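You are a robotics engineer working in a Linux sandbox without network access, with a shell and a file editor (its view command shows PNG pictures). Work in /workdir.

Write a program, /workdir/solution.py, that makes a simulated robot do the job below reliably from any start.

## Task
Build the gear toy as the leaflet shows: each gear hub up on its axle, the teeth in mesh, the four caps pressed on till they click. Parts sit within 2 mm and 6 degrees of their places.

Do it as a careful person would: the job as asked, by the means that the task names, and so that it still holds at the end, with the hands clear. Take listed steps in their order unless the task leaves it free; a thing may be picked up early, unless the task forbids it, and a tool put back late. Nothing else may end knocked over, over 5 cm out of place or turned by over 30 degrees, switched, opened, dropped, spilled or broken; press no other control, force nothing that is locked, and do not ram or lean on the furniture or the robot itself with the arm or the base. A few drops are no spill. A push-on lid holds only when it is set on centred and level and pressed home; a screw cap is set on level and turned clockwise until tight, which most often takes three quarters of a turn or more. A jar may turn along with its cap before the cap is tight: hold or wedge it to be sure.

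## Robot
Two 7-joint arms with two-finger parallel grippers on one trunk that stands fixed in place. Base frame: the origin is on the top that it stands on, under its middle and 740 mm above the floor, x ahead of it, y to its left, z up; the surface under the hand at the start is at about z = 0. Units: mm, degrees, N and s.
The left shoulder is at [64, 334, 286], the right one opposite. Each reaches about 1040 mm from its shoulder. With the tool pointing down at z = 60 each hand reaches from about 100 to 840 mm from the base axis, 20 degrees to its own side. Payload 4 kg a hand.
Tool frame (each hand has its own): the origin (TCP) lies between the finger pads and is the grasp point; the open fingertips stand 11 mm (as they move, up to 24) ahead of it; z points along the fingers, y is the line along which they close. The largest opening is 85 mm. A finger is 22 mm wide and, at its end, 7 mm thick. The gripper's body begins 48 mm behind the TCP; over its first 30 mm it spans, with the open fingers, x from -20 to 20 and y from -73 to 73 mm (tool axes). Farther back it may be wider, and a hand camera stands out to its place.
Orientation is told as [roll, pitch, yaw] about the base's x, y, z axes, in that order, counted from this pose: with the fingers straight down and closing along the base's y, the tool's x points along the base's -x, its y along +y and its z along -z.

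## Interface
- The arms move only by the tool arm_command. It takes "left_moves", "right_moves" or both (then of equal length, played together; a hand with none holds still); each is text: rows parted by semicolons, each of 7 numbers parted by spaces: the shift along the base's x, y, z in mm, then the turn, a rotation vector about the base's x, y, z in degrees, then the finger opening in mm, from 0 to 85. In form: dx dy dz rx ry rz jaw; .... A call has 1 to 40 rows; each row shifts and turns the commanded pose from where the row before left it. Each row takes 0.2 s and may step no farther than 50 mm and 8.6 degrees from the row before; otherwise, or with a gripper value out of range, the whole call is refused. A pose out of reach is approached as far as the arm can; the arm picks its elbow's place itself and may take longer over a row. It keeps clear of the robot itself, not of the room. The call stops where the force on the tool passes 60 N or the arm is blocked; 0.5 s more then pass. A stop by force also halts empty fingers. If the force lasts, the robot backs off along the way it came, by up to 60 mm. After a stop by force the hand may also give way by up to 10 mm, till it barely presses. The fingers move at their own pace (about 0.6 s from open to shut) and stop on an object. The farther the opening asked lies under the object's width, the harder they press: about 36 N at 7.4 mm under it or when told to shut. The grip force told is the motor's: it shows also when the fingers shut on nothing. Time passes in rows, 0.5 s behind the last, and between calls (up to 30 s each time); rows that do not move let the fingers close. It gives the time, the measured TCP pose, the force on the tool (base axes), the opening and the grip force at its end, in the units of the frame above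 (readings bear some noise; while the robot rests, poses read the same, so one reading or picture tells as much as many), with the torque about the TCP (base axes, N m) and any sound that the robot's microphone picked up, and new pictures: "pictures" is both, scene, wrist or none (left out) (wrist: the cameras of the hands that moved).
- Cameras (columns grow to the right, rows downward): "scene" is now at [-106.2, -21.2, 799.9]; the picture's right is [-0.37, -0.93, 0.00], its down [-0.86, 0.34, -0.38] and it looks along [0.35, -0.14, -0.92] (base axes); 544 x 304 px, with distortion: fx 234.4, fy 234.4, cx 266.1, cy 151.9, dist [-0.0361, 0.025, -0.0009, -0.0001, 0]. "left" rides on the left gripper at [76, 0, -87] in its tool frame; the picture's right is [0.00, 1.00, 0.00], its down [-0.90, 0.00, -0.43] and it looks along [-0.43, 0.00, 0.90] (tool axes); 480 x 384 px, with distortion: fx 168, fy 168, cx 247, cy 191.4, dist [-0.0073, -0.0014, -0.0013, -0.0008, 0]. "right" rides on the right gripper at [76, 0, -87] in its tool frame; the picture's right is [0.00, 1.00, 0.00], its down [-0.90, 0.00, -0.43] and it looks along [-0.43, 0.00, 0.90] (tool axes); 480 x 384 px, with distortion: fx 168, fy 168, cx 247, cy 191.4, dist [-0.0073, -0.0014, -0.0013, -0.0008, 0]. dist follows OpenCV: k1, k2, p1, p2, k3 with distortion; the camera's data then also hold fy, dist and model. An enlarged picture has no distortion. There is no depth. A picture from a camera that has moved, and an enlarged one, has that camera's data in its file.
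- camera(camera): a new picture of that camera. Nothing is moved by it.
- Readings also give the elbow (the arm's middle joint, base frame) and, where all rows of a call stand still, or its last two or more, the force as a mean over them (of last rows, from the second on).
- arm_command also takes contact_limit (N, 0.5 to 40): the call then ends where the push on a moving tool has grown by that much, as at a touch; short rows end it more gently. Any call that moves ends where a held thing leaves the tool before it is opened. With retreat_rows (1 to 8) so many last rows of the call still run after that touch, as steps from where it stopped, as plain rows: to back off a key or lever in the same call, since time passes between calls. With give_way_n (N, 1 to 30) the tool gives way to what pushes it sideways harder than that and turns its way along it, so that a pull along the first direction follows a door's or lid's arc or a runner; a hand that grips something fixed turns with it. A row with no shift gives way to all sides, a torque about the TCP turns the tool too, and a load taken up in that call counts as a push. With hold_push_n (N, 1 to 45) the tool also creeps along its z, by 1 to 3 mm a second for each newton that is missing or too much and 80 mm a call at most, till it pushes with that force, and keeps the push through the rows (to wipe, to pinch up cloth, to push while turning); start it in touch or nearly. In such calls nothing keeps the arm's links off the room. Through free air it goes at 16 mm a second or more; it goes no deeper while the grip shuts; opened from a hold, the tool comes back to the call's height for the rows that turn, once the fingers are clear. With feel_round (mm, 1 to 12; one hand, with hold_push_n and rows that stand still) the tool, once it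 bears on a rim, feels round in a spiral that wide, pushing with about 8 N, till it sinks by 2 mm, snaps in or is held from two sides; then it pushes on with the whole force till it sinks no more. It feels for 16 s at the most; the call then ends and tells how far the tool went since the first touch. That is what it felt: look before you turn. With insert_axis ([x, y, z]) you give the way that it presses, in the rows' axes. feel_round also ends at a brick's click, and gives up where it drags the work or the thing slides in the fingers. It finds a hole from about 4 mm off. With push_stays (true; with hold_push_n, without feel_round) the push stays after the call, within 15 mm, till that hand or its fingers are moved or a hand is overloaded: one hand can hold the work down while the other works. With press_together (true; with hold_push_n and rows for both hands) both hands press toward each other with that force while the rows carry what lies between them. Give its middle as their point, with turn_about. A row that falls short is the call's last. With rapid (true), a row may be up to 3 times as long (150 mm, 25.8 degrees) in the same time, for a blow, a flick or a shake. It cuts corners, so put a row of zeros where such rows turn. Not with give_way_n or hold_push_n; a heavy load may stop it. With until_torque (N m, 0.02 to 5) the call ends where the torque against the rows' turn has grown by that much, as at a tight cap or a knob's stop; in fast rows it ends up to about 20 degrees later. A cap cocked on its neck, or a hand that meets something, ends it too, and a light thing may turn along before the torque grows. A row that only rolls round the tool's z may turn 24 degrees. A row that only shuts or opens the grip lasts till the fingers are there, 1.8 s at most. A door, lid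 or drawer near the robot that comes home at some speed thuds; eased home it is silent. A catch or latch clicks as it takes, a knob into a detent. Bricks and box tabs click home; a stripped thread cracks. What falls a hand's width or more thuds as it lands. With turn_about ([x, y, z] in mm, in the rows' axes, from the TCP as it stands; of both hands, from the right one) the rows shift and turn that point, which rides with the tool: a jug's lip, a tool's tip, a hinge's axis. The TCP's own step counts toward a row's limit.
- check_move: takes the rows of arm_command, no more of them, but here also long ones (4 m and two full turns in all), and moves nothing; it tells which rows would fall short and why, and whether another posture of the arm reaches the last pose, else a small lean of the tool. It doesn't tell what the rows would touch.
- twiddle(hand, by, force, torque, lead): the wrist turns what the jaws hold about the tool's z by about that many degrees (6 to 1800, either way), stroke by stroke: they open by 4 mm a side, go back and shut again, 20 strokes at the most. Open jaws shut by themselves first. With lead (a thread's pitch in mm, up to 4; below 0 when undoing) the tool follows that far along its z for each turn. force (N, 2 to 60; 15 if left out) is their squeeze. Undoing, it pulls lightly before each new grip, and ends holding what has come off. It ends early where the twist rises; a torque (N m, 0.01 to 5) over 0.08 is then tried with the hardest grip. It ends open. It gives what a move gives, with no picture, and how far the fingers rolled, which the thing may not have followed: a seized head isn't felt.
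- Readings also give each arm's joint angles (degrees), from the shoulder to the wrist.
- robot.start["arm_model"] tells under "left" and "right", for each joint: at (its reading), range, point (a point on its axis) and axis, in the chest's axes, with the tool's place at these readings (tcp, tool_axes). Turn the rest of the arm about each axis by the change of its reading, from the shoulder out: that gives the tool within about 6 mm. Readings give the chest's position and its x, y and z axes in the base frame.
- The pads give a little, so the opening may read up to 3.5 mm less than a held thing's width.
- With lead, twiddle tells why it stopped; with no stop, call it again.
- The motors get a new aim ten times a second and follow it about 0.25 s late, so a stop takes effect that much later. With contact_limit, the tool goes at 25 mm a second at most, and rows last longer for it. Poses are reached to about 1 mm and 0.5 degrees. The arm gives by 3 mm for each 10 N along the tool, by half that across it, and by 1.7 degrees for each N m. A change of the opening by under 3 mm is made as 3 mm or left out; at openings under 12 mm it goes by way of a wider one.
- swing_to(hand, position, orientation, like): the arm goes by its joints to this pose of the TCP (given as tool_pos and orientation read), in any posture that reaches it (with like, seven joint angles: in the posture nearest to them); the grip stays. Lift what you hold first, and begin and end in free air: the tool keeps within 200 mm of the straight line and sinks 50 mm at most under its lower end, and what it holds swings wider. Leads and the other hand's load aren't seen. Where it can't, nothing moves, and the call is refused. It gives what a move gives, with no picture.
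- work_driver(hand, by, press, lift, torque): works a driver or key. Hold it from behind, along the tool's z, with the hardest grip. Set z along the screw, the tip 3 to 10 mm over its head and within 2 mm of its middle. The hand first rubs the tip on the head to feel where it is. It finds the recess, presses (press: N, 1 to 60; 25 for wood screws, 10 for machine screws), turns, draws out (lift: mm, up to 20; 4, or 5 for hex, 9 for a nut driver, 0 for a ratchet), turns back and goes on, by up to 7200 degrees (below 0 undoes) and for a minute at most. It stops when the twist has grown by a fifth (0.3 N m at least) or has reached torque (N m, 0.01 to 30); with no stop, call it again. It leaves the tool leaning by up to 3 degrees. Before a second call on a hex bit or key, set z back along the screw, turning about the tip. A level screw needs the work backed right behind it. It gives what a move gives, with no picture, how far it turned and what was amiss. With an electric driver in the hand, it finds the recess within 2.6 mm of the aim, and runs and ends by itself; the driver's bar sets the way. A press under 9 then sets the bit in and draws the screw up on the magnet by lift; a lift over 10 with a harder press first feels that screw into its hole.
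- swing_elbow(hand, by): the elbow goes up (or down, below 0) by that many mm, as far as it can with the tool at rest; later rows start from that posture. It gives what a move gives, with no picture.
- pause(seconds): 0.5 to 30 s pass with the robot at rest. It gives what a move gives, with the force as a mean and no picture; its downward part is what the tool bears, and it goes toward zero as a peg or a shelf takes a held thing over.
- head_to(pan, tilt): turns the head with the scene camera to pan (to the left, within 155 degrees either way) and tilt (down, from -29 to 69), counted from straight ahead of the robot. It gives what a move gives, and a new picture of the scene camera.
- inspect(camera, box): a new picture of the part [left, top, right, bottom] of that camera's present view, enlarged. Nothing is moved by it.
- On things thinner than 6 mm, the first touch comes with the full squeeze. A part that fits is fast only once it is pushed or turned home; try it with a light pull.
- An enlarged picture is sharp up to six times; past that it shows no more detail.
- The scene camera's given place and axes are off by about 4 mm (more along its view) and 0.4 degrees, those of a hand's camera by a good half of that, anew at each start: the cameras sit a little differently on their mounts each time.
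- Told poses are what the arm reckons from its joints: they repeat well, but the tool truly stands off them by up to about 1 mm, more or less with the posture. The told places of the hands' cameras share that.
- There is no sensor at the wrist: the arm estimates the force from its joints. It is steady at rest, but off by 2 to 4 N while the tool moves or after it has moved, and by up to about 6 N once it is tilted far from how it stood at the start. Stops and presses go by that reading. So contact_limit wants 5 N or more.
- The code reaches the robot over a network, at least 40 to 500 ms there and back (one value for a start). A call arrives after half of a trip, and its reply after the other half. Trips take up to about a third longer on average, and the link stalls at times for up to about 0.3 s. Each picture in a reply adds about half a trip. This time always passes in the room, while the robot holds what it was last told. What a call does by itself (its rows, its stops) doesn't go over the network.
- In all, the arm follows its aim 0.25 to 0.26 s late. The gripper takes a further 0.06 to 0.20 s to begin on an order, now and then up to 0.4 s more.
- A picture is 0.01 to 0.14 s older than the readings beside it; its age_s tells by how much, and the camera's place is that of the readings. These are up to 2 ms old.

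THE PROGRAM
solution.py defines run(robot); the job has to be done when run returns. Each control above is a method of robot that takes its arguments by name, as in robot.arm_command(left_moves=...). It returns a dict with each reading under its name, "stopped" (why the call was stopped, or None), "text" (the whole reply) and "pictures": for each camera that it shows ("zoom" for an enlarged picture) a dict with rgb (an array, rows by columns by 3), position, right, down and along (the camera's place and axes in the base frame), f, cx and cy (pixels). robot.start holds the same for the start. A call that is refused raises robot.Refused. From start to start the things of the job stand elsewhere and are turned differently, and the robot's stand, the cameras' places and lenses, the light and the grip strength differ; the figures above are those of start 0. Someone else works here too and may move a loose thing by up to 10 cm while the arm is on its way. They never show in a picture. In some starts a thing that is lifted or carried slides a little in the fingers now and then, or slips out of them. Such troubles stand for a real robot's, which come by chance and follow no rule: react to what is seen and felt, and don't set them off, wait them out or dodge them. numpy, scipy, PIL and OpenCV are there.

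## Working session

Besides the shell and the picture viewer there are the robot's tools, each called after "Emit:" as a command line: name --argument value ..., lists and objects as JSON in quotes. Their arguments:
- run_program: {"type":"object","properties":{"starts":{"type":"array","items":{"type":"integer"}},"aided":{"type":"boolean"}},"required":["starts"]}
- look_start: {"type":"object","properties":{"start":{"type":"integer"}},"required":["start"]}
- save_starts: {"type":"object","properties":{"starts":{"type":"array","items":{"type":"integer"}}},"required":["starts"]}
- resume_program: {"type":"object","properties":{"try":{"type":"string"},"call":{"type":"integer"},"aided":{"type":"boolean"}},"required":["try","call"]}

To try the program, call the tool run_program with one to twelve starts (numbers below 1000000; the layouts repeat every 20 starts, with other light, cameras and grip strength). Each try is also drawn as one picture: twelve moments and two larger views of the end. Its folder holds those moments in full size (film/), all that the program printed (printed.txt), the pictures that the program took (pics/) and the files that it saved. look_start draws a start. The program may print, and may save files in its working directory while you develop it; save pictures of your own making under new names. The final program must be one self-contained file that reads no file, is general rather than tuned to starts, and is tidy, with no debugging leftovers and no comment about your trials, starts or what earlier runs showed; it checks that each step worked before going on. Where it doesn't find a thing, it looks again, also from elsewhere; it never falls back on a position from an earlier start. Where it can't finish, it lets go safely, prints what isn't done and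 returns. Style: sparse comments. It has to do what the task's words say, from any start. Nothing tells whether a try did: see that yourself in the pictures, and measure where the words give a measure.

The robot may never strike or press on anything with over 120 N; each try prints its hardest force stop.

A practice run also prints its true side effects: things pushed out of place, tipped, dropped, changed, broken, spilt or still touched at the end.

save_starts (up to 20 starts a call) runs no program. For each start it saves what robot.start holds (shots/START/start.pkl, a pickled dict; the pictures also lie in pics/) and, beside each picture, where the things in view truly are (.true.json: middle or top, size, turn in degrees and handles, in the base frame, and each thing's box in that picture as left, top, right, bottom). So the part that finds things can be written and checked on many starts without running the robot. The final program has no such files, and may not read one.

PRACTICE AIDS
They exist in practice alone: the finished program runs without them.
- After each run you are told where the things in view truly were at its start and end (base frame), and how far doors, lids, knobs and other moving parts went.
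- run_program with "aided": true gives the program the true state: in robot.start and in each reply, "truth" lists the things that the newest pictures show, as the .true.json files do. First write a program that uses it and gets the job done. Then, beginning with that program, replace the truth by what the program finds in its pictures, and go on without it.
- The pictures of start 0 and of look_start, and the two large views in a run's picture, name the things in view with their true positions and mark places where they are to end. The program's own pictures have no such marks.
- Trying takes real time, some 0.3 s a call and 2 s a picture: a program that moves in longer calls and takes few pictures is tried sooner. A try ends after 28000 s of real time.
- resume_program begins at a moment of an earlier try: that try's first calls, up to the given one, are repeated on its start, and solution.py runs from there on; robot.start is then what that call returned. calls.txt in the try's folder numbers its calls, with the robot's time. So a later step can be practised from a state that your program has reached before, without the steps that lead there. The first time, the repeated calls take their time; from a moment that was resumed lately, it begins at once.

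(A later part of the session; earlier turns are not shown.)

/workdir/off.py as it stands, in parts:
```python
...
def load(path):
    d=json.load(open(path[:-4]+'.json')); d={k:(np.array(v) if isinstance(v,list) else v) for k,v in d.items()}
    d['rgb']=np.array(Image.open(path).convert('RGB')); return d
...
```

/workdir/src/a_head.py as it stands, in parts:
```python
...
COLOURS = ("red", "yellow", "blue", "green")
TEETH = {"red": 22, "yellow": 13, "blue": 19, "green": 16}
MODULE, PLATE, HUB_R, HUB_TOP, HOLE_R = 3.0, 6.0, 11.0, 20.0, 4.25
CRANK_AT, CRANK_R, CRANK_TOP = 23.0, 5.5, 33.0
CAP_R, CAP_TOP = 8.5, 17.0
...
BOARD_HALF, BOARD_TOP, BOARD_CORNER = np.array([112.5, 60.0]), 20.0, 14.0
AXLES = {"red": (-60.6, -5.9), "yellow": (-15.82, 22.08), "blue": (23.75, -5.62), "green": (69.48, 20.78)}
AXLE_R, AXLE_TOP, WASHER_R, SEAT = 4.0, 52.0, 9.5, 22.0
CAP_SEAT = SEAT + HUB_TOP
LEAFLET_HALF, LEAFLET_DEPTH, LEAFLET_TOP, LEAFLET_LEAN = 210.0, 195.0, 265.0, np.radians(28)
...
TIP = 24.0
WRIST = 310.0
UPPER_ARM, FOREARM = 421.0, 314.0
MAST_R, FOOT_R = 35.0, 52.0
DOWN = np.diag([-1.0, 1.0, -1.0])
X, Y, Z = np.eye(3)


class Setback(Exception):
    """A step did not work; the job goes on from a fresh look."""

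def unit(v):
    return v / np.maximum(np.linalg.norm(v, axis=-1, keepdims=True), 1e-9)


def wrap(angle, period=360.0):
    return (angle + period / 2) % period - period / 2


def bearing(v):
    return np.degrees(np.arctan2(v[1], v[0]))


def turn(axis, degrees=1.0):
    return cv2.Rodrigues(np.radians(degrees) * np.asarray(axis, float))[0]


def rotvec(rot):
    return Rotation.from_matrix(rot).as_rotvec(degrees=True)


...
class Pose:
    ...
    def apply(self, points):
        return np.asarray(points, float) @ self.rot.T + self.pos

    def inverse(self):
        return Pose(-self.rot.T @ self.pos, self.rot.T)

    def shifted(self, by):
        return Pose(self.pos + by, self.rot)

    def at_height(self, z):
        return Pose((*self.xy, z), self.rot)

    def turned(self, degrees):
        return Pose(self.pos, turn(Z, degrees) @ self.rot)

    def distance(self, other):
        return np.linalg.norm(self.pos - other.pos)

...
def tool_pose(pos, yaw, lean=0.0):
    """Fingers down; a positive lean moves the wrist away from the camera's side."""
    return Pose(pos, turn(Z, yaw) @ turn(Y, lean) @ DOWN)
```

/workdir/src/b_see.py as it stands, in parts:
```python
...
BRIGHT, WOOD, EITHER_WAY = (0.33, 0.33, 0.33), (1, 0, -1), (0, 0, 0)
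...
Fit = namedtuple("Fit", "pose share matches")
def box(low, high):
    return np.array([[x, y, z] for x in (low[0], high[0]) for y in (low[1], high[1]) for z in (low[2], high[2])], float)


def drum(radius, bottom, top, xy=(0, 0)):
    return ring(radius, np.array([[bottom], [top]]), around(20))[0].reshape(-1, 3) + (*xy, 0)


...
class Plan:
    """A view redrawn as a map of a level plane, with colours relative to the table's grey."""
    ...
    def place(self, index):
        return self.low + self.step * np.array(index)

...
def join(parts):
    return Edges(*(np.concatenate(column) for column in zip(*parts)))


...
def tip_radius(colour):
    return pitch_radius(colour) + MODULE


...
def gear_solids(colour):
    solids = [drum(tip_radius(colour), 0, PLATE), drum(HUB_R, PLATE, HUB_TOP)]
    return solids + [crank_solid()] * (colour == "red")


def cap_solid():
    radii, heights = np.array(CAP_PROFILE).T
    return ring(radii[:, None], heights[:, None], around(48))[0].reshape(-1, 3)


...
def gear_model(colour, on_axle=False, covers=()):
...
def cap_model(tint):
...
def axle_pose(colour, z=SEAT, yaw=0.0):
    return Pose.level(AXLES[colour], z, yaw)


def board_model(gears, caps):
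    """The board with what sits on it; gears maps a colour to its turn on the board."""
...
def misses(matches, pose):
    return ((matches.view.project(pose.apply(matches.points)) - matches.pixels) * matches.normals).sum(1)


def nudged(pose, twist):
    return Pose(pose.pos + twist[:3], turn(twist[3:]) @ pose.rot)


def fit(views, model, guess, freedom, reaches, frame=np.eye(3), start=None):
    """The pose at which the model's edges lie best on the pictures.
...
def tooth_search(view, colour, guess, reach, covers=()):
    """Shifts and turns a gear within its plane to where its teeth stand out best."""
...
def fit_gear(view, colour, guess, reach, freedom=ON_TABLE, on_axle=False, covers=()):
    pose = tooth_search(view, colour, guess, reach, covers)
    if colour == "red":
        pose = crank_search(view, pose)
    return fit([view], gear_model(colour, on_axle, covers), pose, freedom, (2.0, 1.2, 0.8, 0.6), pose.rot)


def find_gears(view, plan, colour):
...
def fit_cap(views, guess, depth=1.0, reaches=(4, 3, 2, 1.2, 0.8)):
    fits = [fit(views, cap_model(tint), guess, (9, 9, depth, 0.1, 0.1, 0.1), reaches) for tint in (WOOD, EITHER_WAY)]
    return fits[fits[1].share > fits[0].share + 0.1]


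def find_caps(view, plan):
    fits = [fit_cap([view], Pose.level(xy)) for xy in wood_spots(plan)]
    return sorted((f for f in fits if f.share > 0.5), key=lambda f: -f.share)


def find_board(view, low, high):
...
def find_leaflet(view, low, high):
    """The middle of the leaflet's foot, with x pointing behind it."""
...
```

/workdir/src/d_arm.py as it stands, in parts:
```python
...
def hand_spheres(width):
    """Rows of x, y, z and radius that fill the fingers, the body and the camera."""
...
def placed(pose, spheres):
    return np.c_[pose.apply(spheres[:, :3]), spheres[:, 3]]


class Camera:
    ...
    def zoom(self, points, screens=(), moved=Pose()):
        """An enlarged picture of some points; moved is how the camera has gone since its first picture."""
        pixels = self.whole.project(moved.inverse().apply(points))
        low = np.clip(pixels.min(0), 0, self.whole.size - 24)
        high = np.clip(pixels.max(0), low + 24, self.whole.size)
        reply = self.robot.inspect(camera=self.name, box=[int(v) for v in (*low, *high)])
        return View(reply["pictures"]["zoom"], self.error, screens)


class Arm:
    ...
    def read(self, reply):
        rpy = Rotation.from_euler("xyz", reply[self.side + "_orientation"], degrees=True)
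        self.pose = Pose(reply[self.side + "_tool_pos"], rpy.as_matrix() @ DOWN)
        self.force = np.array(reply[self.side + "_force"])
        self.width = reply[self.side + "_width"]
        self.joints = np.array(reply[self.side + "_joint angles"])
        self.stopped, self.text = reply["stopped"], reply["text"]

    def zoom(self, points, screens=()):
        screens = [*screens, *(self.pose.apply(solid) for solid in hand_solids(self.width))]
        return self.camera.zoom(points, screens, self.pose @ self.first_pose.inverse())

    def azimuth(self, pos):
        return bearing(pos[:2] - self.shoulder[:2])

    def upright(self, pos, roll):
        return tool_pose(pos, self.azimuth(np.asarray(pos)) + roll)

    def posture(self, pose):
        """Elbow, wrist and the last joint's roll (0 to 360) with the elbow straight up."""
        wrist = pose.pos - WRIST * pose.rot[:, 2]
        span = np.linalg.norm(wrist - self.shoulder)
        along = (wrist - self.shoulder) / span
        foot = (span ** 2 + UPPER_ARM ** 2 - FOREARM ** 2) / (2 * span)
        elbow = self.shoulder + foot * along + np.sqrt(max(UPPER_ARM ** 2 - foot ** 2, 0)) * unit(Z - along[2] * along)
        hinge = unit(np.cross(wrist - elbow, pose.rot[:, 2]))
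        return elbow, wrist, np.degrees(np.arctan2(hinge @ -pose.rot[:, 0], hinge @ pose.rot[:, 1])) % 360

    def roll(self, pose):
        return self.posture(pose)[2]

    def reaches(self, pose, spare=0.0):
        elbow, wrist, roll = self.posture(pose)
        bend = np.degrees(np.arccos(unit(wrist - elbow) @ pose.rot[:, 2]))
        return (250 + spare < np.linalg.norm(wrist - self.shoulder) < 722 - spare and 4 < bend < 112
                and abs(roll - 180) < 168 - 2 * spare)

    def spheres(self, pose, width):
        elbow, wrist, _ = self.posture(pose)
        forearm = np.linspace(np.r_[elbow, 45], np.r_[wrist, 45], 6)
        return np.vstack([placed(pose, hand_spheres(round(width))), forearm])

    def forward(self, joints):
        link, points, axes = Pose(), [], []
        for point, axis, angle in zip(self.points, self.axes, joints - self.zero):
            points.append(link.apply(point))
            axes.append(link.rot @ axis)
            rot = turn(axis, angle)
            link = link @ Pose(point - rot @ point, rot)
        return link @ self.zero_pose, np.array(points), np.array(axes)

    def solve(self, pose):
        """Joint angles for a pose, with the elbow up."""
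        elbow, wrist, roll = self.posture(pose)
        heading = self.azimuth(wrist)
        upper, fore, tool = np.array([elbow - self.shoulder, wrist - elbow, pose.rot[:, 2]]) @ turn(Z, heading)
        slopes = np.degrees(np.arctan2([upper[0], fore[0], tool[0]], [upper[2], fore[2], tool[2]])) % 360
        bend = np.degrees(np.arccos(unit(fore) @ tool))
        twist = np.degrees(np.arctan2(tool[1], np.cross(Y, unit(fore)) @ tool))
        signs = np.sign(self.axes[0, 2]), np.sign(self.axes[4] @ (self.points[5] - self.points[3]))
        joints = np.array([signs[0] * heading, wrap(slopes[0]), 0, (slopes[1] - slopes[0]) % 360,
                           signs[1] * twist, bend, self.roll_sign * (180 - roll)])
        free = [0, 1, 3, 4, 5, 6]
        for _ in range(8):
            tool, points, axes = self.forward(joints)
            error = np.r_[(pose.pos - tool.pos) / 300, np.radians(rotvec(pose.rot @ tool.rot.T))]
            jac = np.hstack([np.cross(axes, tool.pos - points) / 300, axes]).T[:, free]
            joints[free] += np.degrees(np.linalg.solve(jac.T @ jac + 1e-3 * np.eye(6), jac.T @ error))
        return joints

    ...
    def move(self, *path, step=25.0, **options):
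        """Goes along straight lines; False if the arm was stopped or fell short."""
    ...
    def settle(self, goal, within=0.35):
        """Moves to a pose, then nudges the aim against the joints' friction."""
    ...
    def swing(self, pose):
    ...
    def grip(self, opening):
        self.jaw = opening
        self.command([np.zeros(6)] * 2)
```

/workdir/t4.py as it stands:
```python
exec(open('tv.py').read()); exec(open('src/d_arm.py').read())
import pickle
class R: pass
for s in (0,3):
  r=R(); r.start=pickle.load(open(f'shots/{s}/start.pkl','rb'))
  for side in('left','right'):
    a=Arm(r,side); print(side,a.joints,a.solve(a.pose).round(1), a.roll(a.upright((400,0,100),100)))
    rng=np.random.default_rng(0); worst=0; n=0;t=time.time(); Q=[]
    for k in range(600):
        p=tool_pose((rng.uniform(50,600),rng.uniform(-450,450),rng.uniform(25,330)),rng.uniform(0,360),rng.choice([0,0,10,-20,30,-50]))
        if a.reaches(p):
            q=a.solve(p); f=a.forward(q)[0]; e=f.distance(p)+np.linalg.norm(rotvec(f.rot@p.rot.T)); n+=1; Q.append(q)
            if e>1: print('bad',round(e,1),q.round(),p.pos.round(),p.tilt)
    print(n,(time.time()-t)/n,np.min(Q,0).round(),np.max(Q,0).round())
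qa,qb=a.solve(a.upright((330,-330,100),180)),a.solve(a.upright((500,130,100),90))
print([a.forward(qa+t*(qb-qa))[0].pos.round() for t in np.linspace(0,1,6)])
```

```bash
cd /workdir && python3 - <<'E'
d=open('src/d_arm.py').read()
old=d[d.index('    def posture(self'):d.index('    def forward(self')]
new='''    def posture(self, pose):
        """How the arm holds a pose with its elbow straight up; the last joint's roll runs from 0 to 360."""
        fingers = pose.rot[:, 2]
        wrist = pose.pos - WRIST * fingers
        span = np.linalg.norm(wrist - self.shoulder)
        along = (wrist - self.shoulder) / span
        foot = (span ** 2 + UPPER_ARM ** 2 - FOREARM ** 2) / (2 * span)
        elbow = self.shoulder + foot * along + np.sqrt(max(UPPER_ARM ** 2 - foot ** 2, 0)) * unit(Z - along[2] * along)
        forearm, side = unit(wrist - elbow), unit(np.cross(Z, along))
        hinge = np.cross(forearm, fingers)
        return Posture(elbow, wrist, span, bearing((hinge @ side, fingers @ side)),
                       bearing((forearm @ fingers, np.linalg.norm(hinge))),
                       bearing((hinge @ pose.rot[:, 1], -hinge @ pose.rot[:, 0])) % 360)

    def reaches(self, pose, spare=0.0):
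        p = self.posture(pose)
        return (250 + spare < p.span < 722 - spare and abs(p.twist) < 120 and 4 < p.bend < 112
                and abs(p.roll - 180) < 168 - 2 * spare)

    def spheres(self, pose, width):
        p = self.posture(pose)
        forearm = np.linspace(np.r_[p.elbow, 45], np.r_[p.wrist, 45], 6)
        return np.vstack([placed(pose, hand_spheres(round(width))), forearm])

'''
d=d.replace(old,new)
old=d[d.index('        elbow, wrist, roll = self.posture(pose)\n        heading'):d.index('        free = [0, 1, 3')]
new='''        p = self.posture(pose)
        heading = self.azimuth(p.wrist)
        upper, fore = np.array([p.elbow - self.shoulder, p.wrist - p.elbow]) @ turn(Z, heading)
        slopes = bearing(upper[[2, 0]]), bearing(fore[[2, 0]])
        signs = np.sign([self.axes[0, 2], self.axes[4] @ (self.points[5] - self.points[3])])
        joints = np.array([signs[0] * heading, slopes[0], 0, (slopes[1] - slopes[0]) % 360,
                           signs[1] * p.twist, p.bend, self.roll_sign * (180 - p.roll)])
'''
d=d.replace(old,new)
d='Posture = namedtuple("Posture", "elbow wrist span twist bend roll")\n\n\n'+d
open('src/d_arm.py','w').write(d)
E
sed -i 's/a.roll(a.upright((400,0,100),100))/a.posture(a.upright((400,0,100),100)).roll/' t4.py; python3 t4.py
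cat > src/e_room.py <<'E'
Part = namedtuple("Part", "kind pose")


def part_radius(kind):
    return CAP_R if kind == "cap" else tip_radius(kind)


def grip_width(kind):
    return 2 * (CAP_R if kind == "cap" else HUB_R)


def part_solids(part):
    return [part.pose.apply(solid) for solid in ([cap_solid()] if part.kind == "cap" else gear_solids(part.kind))]


def gap_to_post(spheres, xy, radius, top):
    return (np.maximum(np.linalg.norm(spheres[:, :2] - xy, axis=1) - radius, spheres[:, 2] - top) - spheres[:, 3]).min()


def gap_to_part(spheres, part):
    local = placed(part.pose.inverse(), spheres)
    posts = [((0, 0), CAP_R, CAP_TOP)]
    if part.kind != "cap":
        posts = [((0, 0), tip_radius(part.kind), PLATE), ((0, 0), HUB_R, HUB_TOP)]
        posts += [((CRANK_AT, 0), CRANK_R, CRANK_TOP)] * (part.kind == "red")
    return min(gap_to_post(local, *post) for post in posts)


class Room:
    """What is known to stand where, and how much room that leaves."""

    def __init__(self, arms):
        self.arms = arms
        self.leaflet = self.board = None
        self.gears, self.caps, self.loose = {}, set(), []
        self.half_width = 470.0

    def fitted(self):
        return [*(Part(c, self.board @ axle_pose(c, SEAT, yaw)) for c, yaw in self.gears.items()),
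                *(Part("cap", self.board @ axle_pose(c, CAP_SEAT)) for c in self.caps)]

    def leaflet_solid(self):
        foot = box((-4, -LEAFLET_HALF - 4, 0), (LEAFLET_DEPTH, LEAFLET_HALF + 4, 0))
        top = box((LEAFLET_TOP * np.tan(LEAFLET_LEAN), -LEAFLET_HALF, LEAFLET_TOP), (LEAFLET_DEPTH, LEAFLET_HALF, LEAFLET_TOP))
        return self.leaflet.apply(np.vstack([foot, top]))

    def tall_gap(self, spheres):
        """The distance to the mast, the shoulders, the leaflet and whatever stands beside the work."""
        _, y, z, radius = spheres.T
        gaps = [gap_to_post(spheres, (0, 0), MAST_R, 760), gap_to_post(spheres, (0, 0), FOOT_R, 40),
                *(gap_to_post(spheres, arm.shoulder[:2], FOOT_R, 330) for arm in self.arms)]
        beside = self.half_width - np.abs(y) if self.leaflet else -np.inf
        gaps.append((np.maximum(beside, z - LEAFLET_TOP - 20) - radius).min())
        if self.leaflet:
            x, y, z, radius = placed(self.leaflet.inverse(), spheres).T
            sides = z * np.sin(LEAFLET_LEAN) - x * np.cos(LEAFLET_LEAN), np.abs(y) - LEAFLET_HALF, z - LEAFLET_TOP
            gaps.append((np.max(sides, 0) - radius).min() - 4)
        return min(gaps)

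    def low_gap(self, spheres, but_at):
        """The distance to the board and the parts, but for those that stand at the given place."""
        def elsewhere(xy):
            return np.linalg.norm(xy - but_at) > 10

        x, y, z, radius = placed(self.board.inverse(), spheres).T
        gaps = [(np.max([np.abs(x) - BOARD_HALF[0], np.abs(y) - BOARD_HALF[1], z - BOARD_TOP], 0) - radius).min()]
        axles = [(self.board @ axle_pose(c)).xy for c in COLOURS]
        gaps += [gap_to_post(spheres, xy, AXLE_R, AXLE_TOP) for xy in axles if elsewhere(xy)]
        near = [p for p in (*self.loose, *self.fitted()) if 10 < np.linalg.norm(p.pose.xy - but_at) < 190]
        gaps += [gap_to_part(spheres, part) for part in near]
        for part in (*self.loose, *self.fitted()):
            if part.kind == "red" and not elsewhere(part.pose.xy):
                gaps.append(gap_to_post(placed(part.pose.inverse(), spheres), (CRANK_AT, 0), CRANK_R, CRANK_TOP))
        return min(gaps)

    def gap(self, arm, pose, width, at):
        spheres = arm.spheres(pose, width)
        if (spheres[:, 2] - spheres[:, 3]).min() < 0.5:
            return -np.inf
        return min(self.tall_gap(spheres), self.low_gap(spheres, at))

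    def sweeps_clear(self, arm, start, end):
        """Whether a swing between two sets of joint angles stays above the kit and clear of the rest."""
        for joints in np.linspace(start, end, int(np.abs(end - start).max() / 4) + 3)[1:-1]:
            pose = arm.forward(joints)[0]
            spheres = arm.spheres(pose, arm.width)
            if arm.load:
                points = np.vstack(part_solids(Part(arm.load.kind, pose @ arm.load.pose)))[::2]
                spheres = np.vstack([spheres, np.c_[points, np.zeros(len(points))]])
            if (spheres[:, 2] - spheres[:, 3]).min() < SWING_FLOOR or self.tall_gap(spheres) < 0:
                return False
        return True

    def routes(self, arm, goal):
        """Clear series of swings to a pose, the shortest first."""
        start, first, last = arm.pose, arm.joints, arm.solve(goal)
        if self.sweeps_clear(arm, first, last):
            yield [goal]
        heights = {min(max(start.z, goal.z) + rise, 360) for rise in (0, 50, 250)}
        stops = [pose.at_height(z) for pose in (start, goal) for z in heights if z > pose.z + 5]
        rolls = {np.clip(arm.posture(pose).roll, 20, 340) for pose in (start, goal)}
        stops += [arm.upright((x, y * arm.outward, z), roll) for x, y in ((290, 0), (360, 300))
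                  for z in (min(heights), max(heights)) for roll in rolls]
        stops = [start, goal, *filter(arm.reaches, stops)]
        joints = [first, last, *map(arm.solve, stops[2:])]
        lengths = np.array([[np.linalg.norm(a - b) + 15 for a in joints] for b in joints])
        is_clear = cache(lambda i, j: self.sweeps_clear(arm, joints[i], joints[j]))
        ways = [(0, *middle, 1) for n in (1, 2, 3) for middle in permutations(range(2, len(stops)), n)]
        for way in sorted(ways, key=lambda w: lengths[w[:-1], w[1:]].sum()):
            if all(is_clear(i, j) for i, j in zip(way, way[1:])):
                yield [stops[i] for i in way[1:]]


E
cat > src/f_job.py <<'E'
Grasp = namedtuple("Grasp", "cost arm hold direct")
Seating = namedtuple("Seating", "cost tool look")
BOARD_FREE = (15, 15, 1.5, 0.15, 0.15, 6)


def hold_on(kind, yaw, lean=0.0):
    """The tool's pose relative to an upright part that it holds."""
    tool = tool_pose((0, 0, 0), yaw, lean)
    slope = np.sin(np.radians(lean))
    lowest = 2.5 if kind == "cap" else PLATE + 2
    tips = turn(Z, yaw) @ (-8 * slope, 0, lowest + 11 * abs(slope))
    return tool.shifted(tips - TIP * tool.rot[:, 2])


def opening_for(kind):
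    return grip_width(kind) + 18


def region(pose, radius, top=25.0):
    return pose.apply(drum(radius, 0, top))


class Job:
    def __init__(self, robot):
        self.robot = robot
        self.arms = [Arm(robot, side) for side in ("left", "right")]
        self.room = Room(self.arms)
        self.scene = None

    # Getting about

    def travel(self, arm, goal):
        if arm.pose.distance(goal) < 60 and np.linalg.norm(rotvec(goal.rot @ arm.pose.rot.T)) < 12:
            if arm.move(goal):
                return
        for _, route in zip(range(4), self.room.routes(arm, goal)):
            start = arm.pose
            if all(arm.swing(stop) for stop in route):
                return
            self.check_load(arm)
            if arm.stopped or arm.pose.distance(start) > 1:
                break
        raise Setback(f"the {arm.side} arm found no way")

    def rise(self, arm, z):
        if arm.pose.z < z - 2 and not arm.move(arm.aim.at_height(z)):
            self.check_load(arm)
            raise Setback(f"the {arm.side} hand could not rise")

    def park(self, arm):
        spot = arm.shoulder + turn(Z, 35 * arm.outward) @ (400, 0, 0)
        goal = arm.upright((*spot[:2], 340), 180 + 90 * arm.outward)
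        if arm.pose.distance(goal) > 5:
            self.rise(arm, 110 if self.room.leaflet else 345)
            self.travel(arm, goal)

    def make_way_for(self, arm):
        self.park(self.arms[arm is self.arms[0]])

    def check_load(self, arm):
        if arm.load and abs(arm.width - grip_width(arm.load.kind)) > 3.5:
            kind, arm.load = arm.load.kind, None
            raise Setback(f"the {kind} part is not in the fingers")

    # Looking

    def board_region(self, margin=8.0):
        return self.room.board.apply(box((*(-BOARD_HALF - margin), BOARD_TOP), (*(BOARD_HALF + margin), 40)))

    def fit_board(self, views, guess, freedom=BOARD_FREE, reaches=(10, 6, 3, 1.5, 1, 0.7)):
        return fit(views, board_model(self.room.gears, self.room.caps), guess, freedom, reaches)

    def scene_board(self):
        view = self.scene.zoom(box((30, -330, 0), (560, 330, 0)))
        score, guess = find_board(view, (-40, -440), (640, 440))
        found = self.fit_board([view], guess)
        if score < 0.8 or found.share < 0.4:
            raise Setback("the board is not to be seen")
        return found.pose

    def survey(self):
        """Finds the leaflet, the board and the loose parts from above."""
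        room = self.room
        for arm in self.arms:
            self.park(arm)
        whole = self.robot.head_to(pan=0, tilt=65)["pictures"]["scene"]
        self.scene = self.scene or Camera(self.robot, "scene", whole)
        room.leaflet = self.scene_leaflet()
        room.board = self.scene_board()
        if not all(arm.calibrated for arm in self.arms):
            self.calibrate_all()
        views = [self.scene.zoom(box((x - 200, y - 290, 0), (x + 200, y + 290, 0))) for x in (90, 430) for y in (-240, 240)]
        self.take_stock(views)

    def scene_leaflet(self):
        score, leaflet = find_leaflet(self.scene.zoom(box((330, -400, 0), (640, 400, 0))), (250, -450), (700, 450))
        if score < 0.55:
            raise Setback("the leaflet is not to be seen")
        return leaflet

    def take_stock(self, views):
        room, found = self.room, []
        for view in views:
            view.screens += [room.leaflet_solid(), *(s for part in room.fitted() for s in part_solids(part))]
            view.screens += [room.board.apply(drum(WASHER_R, SEAT, AXLE_TOP, xy)) for xy in AXLES.values()]
            plan = Plan(view, 8, (-100, -560), (660, 560))
            found += [(c, f) for c in COLOURS if c not in room.gears for f in find_gears(view, plan, c)]
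            found += [("cap", f) for f in find_caps(view, plan)]
        room.loose = []
        for kind, f in sorted(found, key=lambda item: (item[0] == "cap", -item[1].share)):
            apart = all(f.pose.distance(p.pose) > part_radius(p.kind) + 5 for p in room.loose)
            wanted = sum(p.kind == kind for p in room.loose) < (4 - len(room.caps) if kind == "cap" else 1)
            if apart and wanted:
                room.loose.append(Part(kind, f.pose))
        room.half_width = max([470, *(abs(p.pose.pos[1]) + 85 for p in room.loose)])

    def look_at_board(self, arm, screens=(), freedom=BOARD_FREE):
        view = arm.zoom(self.board_region(), screens)
        found = self.fit_board([view], self.room.board, freedom)
        if found.share < 0.7:
            xy = self.room.board.xy
            wide = arm.zoom(self.board_region(110), screens)
            self.room.board = self.fit_board([wide], find_board(wide, xy - 260, xy + 260)[1], freedom).pose
            view = arm.zoom(self.board_region(), screens)
            found = self.fit_board([view], self.room.board, freedom)
        if found.share < 0.6:
            raise Setback("the board is not where it was")
        self.room.board = Pose.level(found.pose.xy, 0, found.pose.yaw)
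        return found

    def board_views(self, arm):
        """Tool poses that see the board from well apart sides."""
        options = []
        for yaw in range(0, 360, 15):
            for back in (60, 20, 100):
                pose = tool_pose(self.room.board.pos + turn(Z, yaw) @ (-back, 0, 125), yaw)
                if arm.reaches(pose, 8) and self.room.tall_gap(arm.spheres(pose, arm.width)) > 12:
                    options.append(pose)
                    break
        options.sort(key=lambda pose: arm.posture(pose).roll)
        if len(options) < 3:
            raise Setback(f"the {arm.side} hand gets no view of the board")
        spare = max(len(options) - 13, 0) // 2
        return [options[i] for i in (spare, len(options) // 2, -1 - spare)][::-int(arm.outward)]

    def calibrate(self, arm):
        """Finds how the hand's camera truly sits, from views of the board."""
        self.make_way_for(arm)
        arm.camera.error, matches = Pose(), []
        for pose in self.board_views(arm):
            self.travel(arm, pose)
            matches += self.look_at_board(arm, freedom=(15, 15, 8, 0.6, 0.6, 6)).matches

        def residuals(x):
            board = Pose.level(x[6:8], 0, x[8])
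            for m in matches:
                m.view.pose = m.view.told @ nudged(Pose(), x[:6])
            return np.concatenate([*(misses(m, board) for m in matches), x[:3] / 4, x[3:6] / 0.4])

        guess = np.r_[np.zeros(6), self.room.board.xy, self.room.board.yaw]
        result = least_squares(residuals, guess, loss="soft_l1", f_scale=0.5, x_scale=np.r_[1, 1, 1, .2, .2, .2, 1, 1, .2])
        if np.percentile(np.abs(result.fun), 75) > 1.5 or np.abs(result.x[:3]).max() > 10:
            raise Setback("the views of the board disagree")
        arm.camera.error, arm.calibrated = nudged(Pose(), result.x[:6]), True
        self.room.board = Pose.level(result.x[6:8], 0, result.x[8])
        self.park(arm)

    def calibrate_all(self):
        for arm in self.arms:
            if not arm.calibrated:
                self.calibrate(arm)
        seen, camera = self.scene_board(), self.scene.whole.pose
        if seen.distance(self.room.board) < 25:
            self.scene.error = Pose(camera.rot.T @ (self.room.board.pos - seen.pos))
            self.room.leaflet = self.scene_leaflet()

    def spot(self, arm, part, reach):
        """Looks for a loose part within reach mm of where it was."""
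        room, xy = self.room, part.pose.xy
        screens = [room.leaflet_solid(), *(s for p in room.fitted() for s in part_solids(p))]
        screens += [room.board.apply(drum(WASHER_R, SEAT, AXLE_TOP, axle)) for axle in AXLES.values()]
        reach += part_radius(part.kind)
        view = arm.zoom(region(part.pose, reach), screens)
        plan = Plan(view, 8, xy - reach - 20, xy + reach + 20)
        fits = find_caps(view, plan) if part.kind == "cap" else find_gears(view, plan, part.kind)
        fits = [f for f in fits if f.share > 0.7]
        if not fits:
            raise Setback(f"the {part.kind} part is not where it was")
        return self.update(part, min(fits, key=lambda f: f.pose.distance(part.pose)).pose)

    def update(self, part, pose):
        moved = Part(part.kind, pose)
        self.room.loose = [p for p in self.room.loose if p is not part and p.pose.distance(pose) > 12] + [moved]
        return moved

    def measure(self, arm, part, earlier=()):
        view = arm.zoom(region(part.pose, part_radius(part.kind) + 6, 20))
        if part.kind == "cap":
            return fit_cap([*earlier, view], part.pose, 1.5, (3, 2, 1.2, 0.8, 0.5))
        return fit_gear(view, part.kind, part.pose, 4, (9, 9, 2, 1, 1, 9))

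    # Planning

    def seatings(self, arm, kind, colour, hold):
        """Ways to bring a held part onto its axle, with the pose to look at the axle from; the best first."""
        room, options = self.room, []
        level = CAP_SEAT if kind == "cap" else SEAT
        for yaw in [0] if kind == "red" else range(0, 360, 15):
            seat = room.board @ axle_pose(colour, level, yaw)
            tool = seat @ hold
            above = tool.shifted((CARRY - level) * Z)
            if not (arm.reaches(tool, 5) and arm.reaches(above, 5) and arm.reaches(tool.turned(15)) and arm.reaches(tool.turned(-15))):
                continue
            gap = room.gap(arm, tool, grip_width(kind) + 10, seat.xy)
            front = unit(tool.rot[:, 0] * (1, 1, 0))
            for aside in (0, 50, -50) if gap > 2 else ():
                look = above.shifted(turn(Z, aside) @ front * -(part_radius(kind) + 24))
                if arm.reaches(look, 3) and room.tall_gap(arm.spheres(look, grip_width(kind))) > 4:
                    cost = abs(aside) / 10 - min(gap, 12) + abs(arm.posture(tool).roll - 180) / 60
                    if kind in COLOURS[1:]:
                        mate = room.board @ axle_pose(COLOURS[COLOURS.index(kind) - 1])
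                        cost -= 6 * min(front @ unit(mate.pos - seat.pos), 0.3)
                    options.append(Seating(cost, tool, look))
                    break
        return sorted(options, key=lambda option: option.cost)

    def grasps(self, part, colour, arms, leans=(0, 8, 16, 24, 32)):
        """Ways to pick up a part, the best first; direct ones take it straight to its axle."""
        options = []
        for arm in arms:
            across = -part.pose.pos[1] * arm.outward
            if across > 280:
                continue
            can_seat = cache(lambda yaw: bool(self.seatings(arm, part.kind, colour, hold_on(part.kind, yaw))))
            for lean in leans:
                count = len(options)
                for yaw, sign in ((y, s) for y in range(0, 360, 10) for s in ((1, -1) if lean else (1,))):
                    hold = hold_on(part.kind, yaw, sign * lean)
                    tool = part.pose @ hold
                    if not (arm.reaches(tool, 5) and arm.reaches(tool.shifted(HOVER * Z), 5)):
                        continue
                    gap = self.room.gap(arm, tool, opening_for(part.kind), part.pose.xy)
                    if gap > 2:
                        direct = lean == 0 and can_seat(yaw if part.kind == "red" else 0)
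                        cost = lean + 40 * (not direct) - min(gap, 12) + max(across, 0) / 25
                        cost += abs(arm.posture(tool).roll - 180) / 60 + 3 * (arm.pose.z > 300)
                        options.append(Grasp(cost, arm, hold, direct))
                if len(options) > count + 4:
                    break
        return sorted(options, key=lambda option: option.cost)

    def free_spot(self, arm, colour):
        """Where to set the held part down so that a hand can take it straight to its axle."""
        kind, hold = arm.load.kind, arm.load.pose.inverse()
        here = arm.pose @ arm.load.pose
        spots = [np.array([x, y]) for x in range(130, 480, 30) for y in range(-270, 271, 30)]
        for xy in sorted(spots, key=lambda xy: np.linalg.norm(xy - here.xy)):
            body = np.array([[*xy, 10, part_radius(kind) + 28]])
            if min(self.room.tall_gap(body), self.room.low_gap(body, xy + 15)) < 0:
                continue
            for spin in sorted(range(-180, 180, 30), key=abs):
                rest = Pose.level(xy, 0, here.yaw + spin)
                tool = rest @ hold
                if (arm.reaches(tool, 5) and arm.reaches(tool.shifted(HOVER * Z), 5)
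                        and self.room.gap(arm, tool, opening_for(kind), xy) > 8):
                    if any(g.direct for g in self.grasps(Part(kind, rest), colour, self.arms, (0,))[:1]):
                        return rest
                    break
        raise Setback("there is no free spot")

    # Handling

    def pick(self, part, colour):
        """Takes a loose part and lifts it; returns how."""
        for _ in range(4):
            grasp = next(iter(self.grasps(part, colour, self.arms)), None)
            if not grasp:
                raise Setback(f"no hand gets at the {part.kind} part")
            arm, planned = grasp.arm, part.pose
            self.make_way_for(arm)
            self.travel(arm, (part.pose @ grasp.hold).shifted(HOVER * Z))
            arm.grip(opening_for(part.kind))
            part = self.spot(arm, part, 110)
            if part.pose.distance(planned) < 15 and (part.kind != "red" or abs(wrap(part.pose.yaw - planned.yaw)) < 10):
                break
        else:
            raise Setback(f"the {part.kind} part keeps moving")
        tool = (planned @ grasp.hold).shifted(part.pose.pos - planned.pos)
        views = []
        for height in (42, 0):
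            goal = tool.shifted(height * Z)
            if not arm.move(goal.at_height(arm.aim.z)) or not arm.move(goal, contact_limit=8):
                raise Setback("the hand met something on its way down")
            found = self.measure(arm, part, views)
            views = [m.view for m in found.matches]
            if found.share < 0.55 or np.linalg.norm(found.pose.xy - part.pose.xy) > 4:
                raise Setback(f"the {part.kind} part is not where it was")
            tool = tool.shifted(np.r_[found.pose.xy - part.pose.xy, 0])
            part = self.update(part, found.pose)
        arm.grip(grip_width(part.kind) - 9)
        inside = arm.pose.inverse() @ part.pose
        arm.load = Part(part.kind, inside.shifted(-inside.pos[1] * Y))
        self.check_load(arm)
        self.room.loose = [p for p in self.room.loose if p is not part]
        self.rise(arm, arm.aim.z + CARRY)
        return grasp

    def let_go(self, arm, gap=10):
        kind, arm.load = arm.load.kind, None
        arm.grip(grip_width(kind) + gap)
        self.rise(arm, max(arm.aim.z + 55, 105))

    def set_down(self, arm, colour):
        rest, kind = self.free_spot(arm, colour), arm.load.kind
        self.travel(arm, (rest @ arm.load.pose.inverse()).shifted(CARRY * Z))
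        self.look_at_load(arm)
        tool = rest @ arm.load.pose.inverse()
        arm.move(tool.shifted(-3 * Z), contact_limit=6)
        self.check_load(arm)
        self.room.loose.append(Part(kind, rest))
        self.let_go(arm, 18)
        return self.room.loose[-1]

    def look_at_load(self, arm):
        self.check_load(arm)
        kind, guess = arm.load.kind, arm.pose @ arm.load.pose
        view = arm.zoom(region(guess, part_radius(kind) + 7, 20))
        if kind == "cap":
            found = fit([view], cap_model(EITHER_WAY), guess, (3, 1, 0.1, 0.1, 0.1, 0.1), (3, 2, 1.2, 0.8, 0.5), arm.pose.rot)
        else:
            found = fit([view], gear_model(kind), guess, (3, 1, 3, 1, 8, 3), (3, 2, 1.2, 0.8, 0.6), arm.pose.rot)
        if found.share > 0.6:
            arm.load = Part(kind, arm.pose.inverse() @ found.pose)
        return found

    def load_height(self, arm):
        return (arm.pose @ arm.load.pose).z

    def aim_at_axle(self, arm, colour):
        """Carries the held part beside its axle, looks, and returns the pose in which it would be seated."""
        room, kind = self.room, arm.load.kind
        for _ in range(4):
            hold, planned = arm.load.pose.inverse(), room.board
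            seating = next(iter(self.seatings(arm, kind, colour, hold)), None)
            if not seating:
                return None
            self.travel(arm, seating.look)
            self.look_at_load(arm)
            screens = part_solids(Part(kind, arm.pose @ arm.load.pose))
            wide = self.look_at_board(arm, screens)
            if room.board.distance(planned) < 8 and abs(wrap(room.board.yaw - planned.yaw)) < 6:
                break
        else:
            raise Setback("the board keeps moving")
        view = arm.zoom(region(room.board @ axle_pose(colour), 20 if kind in ("cap", "red") else 62, 30), screens)
        found = self.fit_board([wide.matches[0].view, view], wide.pose, reaches=(1.5, 1, 0.6))
        if found.share < 0.6:
            raise Setback("the board is not where it was")
        board = found.pose
        seat = board @ axle_pose(colour, CAP_SEAT if kind == "cap" else SEAT)
        yaw = (arm.pose @ arm.load.pose).yaw
        if kind == "red":
            yaw = board.yaw
        elif kind != "cap":
            yaw += wrap(self.meshing_yaw(view, board, colour) - yaw, 360 / TEETH[colour])
        return Pose.level((board @ axle_pose(colour, AXLE_TOP)).xy, seat.z, yaw)

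    def meshing_yaw(self, view, board, colour):
        mate = COLOURS[COLOURS.index(colour) - 1]
        pose = board @ axle_pose(mate, SEAT, self.room.gears[mate])
        covers = [board.apply(drum(AXLE_R, SEAT, AXLE_TOP, xy)) for xy in AXLES.values()]
        found = fit([view], gear_model(mate, True, covers), pose, (0.3, 0.3, 0.3, 0.1, 0.1, 6), (2, 1.2, 0.8, 0.6),
                    start=tooth_search(view, mate, pose, 0, covers))
        line = board.yaw + bearing(np.subtract(AXLES[colour], AXLES[mate]))
        return line + 180 - (180 - TEETH[mate] * (line - (found.pose if found.share > 0.5 else pose).yaw)) / TEETH[colour]

    def lower(self, arm, seat, to, limit=8):
        """Lowers the held part till it touches or is at a height over its seat; returns its height over the seat."""
        arm.move(arm.aim.shifted((seat.z + to - self.load_height(arm)) * Z), step=4, contact_limit=limit)
        self.check_load(arm)
        return self.load_height(arm) - seat.z

    def seat_gear(self, arm, seat):
        colour = arm.load.kind
        tool = seat @ arm.load.pose.inverse()
        top = AXLE_TOP - SEAT
        arm.move(tool.at_height(arm.aim.z))
        arm.settle(tool.shifted((top + 3) * Z))
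        height = self.lower(arm, seat, -2)
        if height > 1.5:
            raise Setback(f"the {colour} gear does not go down")
        self.room.gears[colour] = wrap(seat.yaw - self.room.board.yaw)
        self.let_go(arm)

    def seat_cap(self, arm, seat, colour):
        tool = seat @ arm.load.pose.inverse()
        top = AXLE_TOP - CAP_SEAT
        arm.move(tool.at_height(arm.aim.z))
        arm.settle(tool.shifted((top + 3) * Z))
        self.lower(arm, seat, -2)
        for limit in (12, 20, 30):
            if self.lower(arm, seat, -12, limit) < 0.5:
                break
        self.room.caps.add(colour)
        self.let_go(arm, 6)
        self.measure(arm, Part("cap", seat))

    def fit_part(self, kind, colour):
        parts = [p for p in self.room.loose if p.kind == kind]
        if not parts:
            raise Setback(f"no {kind} part is to be seen")
        part = min(parts, key=lambda p: p.pose.distance(self.room.board @ axle_pose(colour)))
        for _ in range(4):
            grasp = self.pick(part, colour)
            seat = grasp.direct and self.aim_at_axle(grasp.arm, colour)
            if seat:
                return self.seat_cap(grasp.arm, seat, colour) if kind == "cap" else self.seat_gear(grasp.arm, seat)
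            part = self.set_down(grasp.arm, colour)
        raise Setback(f"the {kind} part does not get to its axle")

    def build(self):
        self.survey()
        for colour in COLOURS:
            self.fit_part(colour, colour)
        for colour in COLOURS:
            self.fit_part("cap", colour)
        for arm in self.arms:
            self.park(arm)


def run(robot):
    Job(robot).build()
E
python3 - <<'E'
a=open('/workdir/src/a_head.py').read()
a=a.replace("X, Y, Z = np.eye(3)\n","X, Y, Z = np.eye(3)\n\n# Heights: the lowest that a swing may go, a carried part's underside, and the hand's look from above its grip.\nSWING_FLOOR, CARRY, HOVER = 61.0, 68.0, 90.0\n")
open('/workdir/src/a_head.py','w').write(a)
E
cat > src/z_dev.py <<'E'


# ---- development only ----
import time as _time, traceback as _tb
np.set_printoptions(precision=2, suppress=True, linewidth=200)
_LOG = []
def _p(*a):
    _LOG.append(' '.join(str(x) for x in a))
def _s(v):
    if isinstance(v, Pose): return f'[{v.pos[0]:.2f} {v.pos[1]:.2f} {v.pos[2]:.2f} y{v.yaw:.1f} r{rotvec(v.rot @ turn(Z, -v.yaw) @ (DOWN @ turn(Z, 180) if v.rot[2,2] < 0 else np.eye(3)))[:2] if v.rot[2,2] > 0 else round(180 - v.tilt, 1)}]'
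    if isinstance(v, Fit): return f'Fit({_s(v.pose)} {v.share:.2f} n{sum(m.tried for m in v.matches)})'
    if isinstance(v, Part): return f'{v.kind}{_s(v.pose)}'
    if isinstance(v, Arm): return v.side
    if isinstance(v, View): return 'view'
    if isinstance(v, Grasp): return f'Grasp({v.cost:.0f} {v.arm.side} {_s(v.hold)} {v.direct})'
    if isinstance(v, (list, tuple)): return '(' + ','.join(_s(x) for x in v[:8]) + ')'
    if isinstance(v, np.ndarray): return str(v) if v.size < 9 else 'arr'
    if isinstance(v, float): return f'{v:.2f}'
    return str(v)
_depth = [0]; _calls = [0]
def _trace(cls, name, after=None, args=True):
    f = getattr(cls, name)
    def g(self, *a, **k):
        _p(' ' * _depth[0] + f'#{_calls[0]} >', name, *([_s(x) for x in a] if args else []))
        n = len(_LOG); _depth[0] += 1
        try: r = f(self, *a, **k)
        except Setback as e:
            _p(' ' * _depth[0] + '! ' + str(e)); raise
        finally: _depth[0] -= 1
        out = ('= ' + _s(r) if r is not None else '') + (' ' + after(self, *a) if after else '')
        if len(_LOG) == n: _LOG[-1] += ' ' + out
        elif out: _p(' ' * _depth[0] + '<', name, out)
        return r
    setattr(cls, name, g)
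for _n in [n for n in vars(Job) if n[0] != '_']:
    if _n in ('check_load', 'board_region', 'seatings', 'grasps', 'make_way_for', 'rise', 'load_height', 'update', 'park', 'board_views', 'holds', 'screens', 'todo', 'seat_of'): continue
    _trace(Job, _n, {'calibrate': lambda s, a: f'{a.camera.error.pos} {rotvec(a.camera.error.rot)}',
                     'take_stock': lambda s, *v: ' '.join(_s(p) for p in s.room.loose),
                     'look_at_load': lambda s, a, *r: _s(a.load),
                     'pick': lambda s, *r: ' '.join(_s(a.load) for a in s.arms if a.load),
                     'lower': lambda s, a, *r: f'F{a.force} {_s(a.pose)}'}.get(_n))
class _Robot:
    def __init__(s, r): s._r = r; s.start = r.start; s.Refused = r.Refused
    def __getattr__(s, n):
        f = getattr(s._r, n)
        def g(**k):
            _calls[0] += 1
            try: r = f(**k)
            except s.Refused as e:
                _p(' ' * _depth[0] + f'#{_calls[0]} REFUSED', n, k if n == 'swing_to' else '', e); raise
            extra = [l for l in r['text'].split('\n') if l.strip() and not l.startswith(('left_', 'right_', 't:', 'chest', 'head'))]
            if n != 'inspect' and (extra or r['stopped']): _p(' ' * _depth[0] + f'#{_calls[0]} t{r.get("t")}', n, 'STOP' if r['stopped'] else '', ' | '.join(extra)[:400])
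            if n == 'swing_to':
                d = np.array(r[k['hand'] + '_joint angles']) - k['like']
                if np.abs(d).max() > 8: _p('   posture off', d, np.array(k['like']))
            s.t = r.get('t', getattr(s, 't', 0)) if 't' in r else s.__dict__.get('t', 0)
            return r
        return g
    t = 0
_run = run
def run(robot):
    r = _Robot(robot)
    try: _run(r)
    except BaseException as e:
        _p(_tb.format_exc()); print(_tb.format_exc()[-600:])
    finally:
        open('trace.txt', 'w').write('\n'.join(_LOG) + '\n')
        print('calls', _calls[0], 'time', r.t, 'cpu', round(_time.process_time()))
E
cat > mk.sh <<'E'
#!/bin/bash
cd /workdir; cat src/a_head.py src/b_see.py > solution.py; printf '\n\n' >> solution.py; cat src/d_arm.py src/e_room.py src/f_job.py >> solution.py
[ "$1" = final ] || cat src/z_dev.py >> solution.py
python3 -c "exec(open('solution.py').read())"
E
chmod +x mk.sh; ./mk.sh
```

```text
left [ 48.1  21.1   1.7  74.3  -0.6  84.7 133.6] [ 47.   21.1   0.   74.2  -0.   84.7 133. ] 100.0
388 0.0038655142194217013 [-103.  -39.    0.   23. -104.   10. -168.] [174.  72.   0. 143. 110. 111. 166.]
right [   5.7   26.    41.3   90.   -17.8   70.8 -141.3] [ -21.9   22.8    0.    88.9    0.    68.2 -158.1] 100.00000000000001
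407 0.004050216159305057 [-104.  -43.    0.   24. -102.    5. -167.] [151.  83.   0. 144.  93. 109. 168.]
left [ -4.   18.7 -37.6  93.6  12.   71.7 144.1] [2.380e+01 1.480e+01 0.000e+00 9.460e+01 1.000e-01 7.060e+01 1.561e+02] 100.0
388 0.0038773835319833657 [-103.  -39.    0.   23. -104.   10. -168.] [174.  72.   0. 143. 110. 111. 166.]
right [-35.7  34.7 -64.4  86.5  31.6  78.8 149. ] [2.400e+00 2.090e+01 0.000e+00 8.800e+01 1.000e-01 7.110e+01 1.776e+02] 99.99999999999999
407 0.0037055777097509887 [-104.  -43.    0.   24. -102.    5. -167.] [151.  83.   0. 144.  93. 109. 168.]
[array([ 330., -330.,  100.]), array([ 415., -272.,  103.]), array([ 480., -190.,  105.]), array([518., -89., 105.]), array([525.,  20., 104.]), array([500., 130., 100.])]
```

Emit:
run_program --starts '[17]'

```text
start 17: the program ran to its end; ended at 84 s after 30 calls; force stops 0; side effects: none; picture: runs/008_start17/film.png
truly, at the start (base frame, mm): gear board middle [284.0, 24.0, 26.0], turned 179.0 degrees; red gear middle [380.0, -117.0, 17.0], turned 21.0 degrees; yellow gear middle [224.0, -115.0, 10.0], turned -97.0 degrees; blue gear middle [463.0, 26.0, 10.0], turned -133.0 degrees; green gear middle [396.0, 183.0, 10.0], turned -75.0 degrees; axle cap middle [284.0, 131.0, 9.0], turned -127.0 degrees; axle cap middle [315.0, 289.0, 9.0], turned -56.0 degrees; axle cap middle [354.0, -221.0, 9.0], turned -32.0 degrees; axle cap middle [455.0, -278.0, 9.0], turned -30.0 degrees; leaflet middle [626.0, -32.0, 133.0], turned -90.0 degrees; top plate middle [375.0, 435.0, 24.0], turned -86.0 degrees; lantern rib middle [410.0, 573.0, 75.0], turned -90.0 degrees; lantern rib middle [365.0, 573.0, 75.0], turned -90.0 degrees
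truly, at the end (base frame, mm): gear board middle [284.0, 24.0, 26.0], turned 179.0 degrees; red gear middle [380.0, -117.0, 17.0], turned 21.0 degrees; yellow gear middle [224.0, -115.0, 10.0], turned -97.0 degrees; blue gear middle [463.0, 26.0, 10.0], turned -133.0 degrees; green gear middle [396.0, 183.0, 10.0], turned -75.0 degrees; axle cap middle [284.0, 131.0, 9.0], turned -127.0 degrees; axle cap middle [315.0, 289.0, 9.0], turned -56.0 degrees; axle cap middle [354.0, -221.0, 9.0], turned -32.0 degrees; axle cap middle [455.0, -278.0, 9.0], turned -30.0 degrees; lantern rib middle [410.0, 573.0, 75.0], turned -90.0 degrees; lantern rib middle [365.0, 573.0, 75.0], turned -90.0 degrees; lantern rib middle [320.0, 573.0, 75.0], turned -90.0 degrees; top plate middle [375.0, 435.0, 24.0], turned -86.0 degrees; lantern base middle [335.0, 750.0, 78.0], turned -90.0 degrees; leaflet middle [629.0, 750.0, 133.0], turned -90.0 degrees
n g
    try: r = f(self, *a, **k)
             ~^^^^^^^^^^^^^^^
  File "solution.py", line 927, in take_stock
    found += [("cap", f) for f in find_caps(view, plan)]
                                  ~~~~~~~~~^^^^^^^^^^^^
  File "solution.py", line 492, in find_caps
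    fits = [fit_cap([view], Pose.level(xy)) for xy in wood_spots(plan)]
            ~~~~~~~^^^^^^^^^^^^^^^^^^^^^^^^
  File "solution.py", line 488, in fit_cap
    return fits[fits[1].share > fits[0].share + 0.1]
           ~~~~^^^^^^^^^^^^^^^^^^^^^^^^^^^^^^^^^^^^^
TypeError: list indices must be integers or slices, not numpy.bool

calls 30 time 81.7 cpu 4
```

```bash
cd /workdir && cat runs/008_start17/trace.txt | cut -c1-260 | head -50; sed -i 's/return fits\[fits\[1\].share > fits\[0\].share + 0.1\]/return fits[1] if fits[1].share > fits[0].share + 0.1 else fits[0]/' src/b_see.py; ./mk.sh
```

```text
#0 > build
 #0 > survey
  #1 t1.1 arm_command  left joints allow a turn about the tool's z of: [70.0, -330.0]
  #1 > travel left [387.63 559.52 340.00 y125.0 r0.0] 
  #3 t14.5 arm_command  right joints allow a turn about the tool's z of: [350.0, -60.0]
  #3 > travel right [387.49 -559.34 340.00 y-125.0 r0.0] 
  #5 > scene_leaflet = [538.00 -45.00 0.00 y0.0 r[0. 0.]]
  #6 > scene_board
   #7 > fit_board (view) [284.00 13.00 0.00 y180.0 r[0. 0.]] = Fit([287.42 15.26 -0.88 y179.0 r[-0.03 -0.02]] 0.94 n261)
  < scene_board = [287.42 15.26 -0.88 y179.0 r[-0.03 -0.02]]
  #7 > calibrate_all
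   #7 > calibrate left
    #7 > travel left [339.38 45.26 124.12 y30.0 r0.0] 
    #9 > look_at_board left
     #10 > fit_board (view) [287.42 15.26 -0.88 y179.0 r[-0.03 -0.02]] (15,15,8,0.60,0.60,6) = Fit([284.50 17.53 -8.43 y179.2 r[0.42 0.23]] 0.27 n298)
     #11 > fit_board (view) [285.42 22.26 0.00 y180.0 r[0. 0.]] (15,15,8,0.60,0.60,6) = Fit([285.12 26.02 4.42 y179.2 r[-0.15  0.27]] 0.97 n272)
     #12 > fit_board (view) [285.12 26.02 4.42 y179.2 r[-0.15  0.27]] (15,15,8,0.60,0.60,6) = Fit([285.04 25.72 4.14 y179.2 r[-0.25  0.27]] 0.87 n291)
    < look_at_board = Fit([285.04 25.72 4.14 y179.2 r[-0.25  0.27]] 0.87 n291)
    #12 > travel left [317.42 -36.70 124.12 y-60.0 r0.0] 
    #13 > look_at_board left
     #14 > fit_board (view) [285.04 25.72 0.00 y179.2 r[0. 0.]] (15,15,8,0.60,0.60,6) = Fit([285.80 21.94 4.28 y179.3 r[0.48 0.13]] 0.84 n283)
    < look_at_board = Fit([285.80 21.94 4.28 y179.3 r[0.48 0.13]] 0.84 n283)
    #14 > travel left [235.46 -14.74 124.12 y-150.0 r0.0] 
    #15 > look_at_board left
     #16 > fit_board (view) [285.80 21.94 0.00 y179.3 r[0. 0.]] (15,15,8,0.60,0.60,6) = Fit([281.82 21.20 4.30 y179.3 r[ 0.32 -0.35]] 0.91 n298)
    < look_at_board = Fit([281.82 21.20 4.30 y179.3 r[ 0.32 -0.35]] 0.91 n298)
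    #16 > travel left [387.63 559.52 340.00 y125.0 r0.0] 
   < calibrate  [1.18 2.14 4.76] [ 0.43  0.01 -0.01]
   #17 > calibrate right
    #17 > travel right [335.38 -6.54 125.00 y-30.0 r0.0] 
    #18 > look_at_board right
     #19 > fit_board (view) [283.42 23.46 0.00 y179.3 r[0. 0.]] (15,15,8,0.60,0.60,6) = Fit([285.54 23.26 1.71 y179.5 r[ 0.17 -0.03]] 0.82 n297)
    < look_at_board = Fit([285.54 23.26 1.71 y179.5 r[ 0.17 -0.03]] 0.82 n297)
    #19 > travel right [313.42 75.42 125.00 y60.0 r0.0] 
    #20 > look_at_board right
     #21 > fit_board (view) [285.54 23.26 0.00 y179.5 r[0. 0.]] (15,15,8,0.60,0.60,6) = Fit([285.05 26.40 1.82 y179.5 r[-0.35 -0.17]] 0.82 n292)
    < look_at_board = Fit([285.05 26.40 1.82 y179.5 r[-0.35 -0.17]] 0.82 n292)
    #21 > travel right [231.46 53.46 125.00 y150.0 r0.0] 
    #22 > look_at_board right
     #23 > fit_board (view) [285.05 26.40 0.00 y179.5 r[0. 0.]] (15,15,8,0.60,0.60,6) = Fit([281.38 26.57 1.36 y179.4 r[-0.26 -0.2 ]] 0.81 n297)
    < look_at_board = Fit([281.38 26.57 1.36 y179.4 r[-0.26 -0.2 ]] 0.81 n297)
    #23 > travel right [387.49 -559.34 340.00 y-125.0 r0.0] 
   < calibrate  [-0.09  1.64  2.7 ] [ 0.07 -0.11 -0.  ]
   #24 > scene_board
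    #25 > fit_board (view) [284.00 13.00 0.00 y180.0 r[0. 0.]] = Fit([287.43 15.26 -0.88 y179.0 r[-0.03 -0.02]] 0.95 n260)
   < scene_board = [287.43 15.26 -0.88 y179.0 r[-0.03 -0.02]]
   #25 > scene_leaflet = [529.00 -27.00 0.00 y0.0 r[0. 0.]]
  #30 > take_stock (view,view,view,view)
Traceback (most recent call last):
  File "solution.py", line 1314, in run
```

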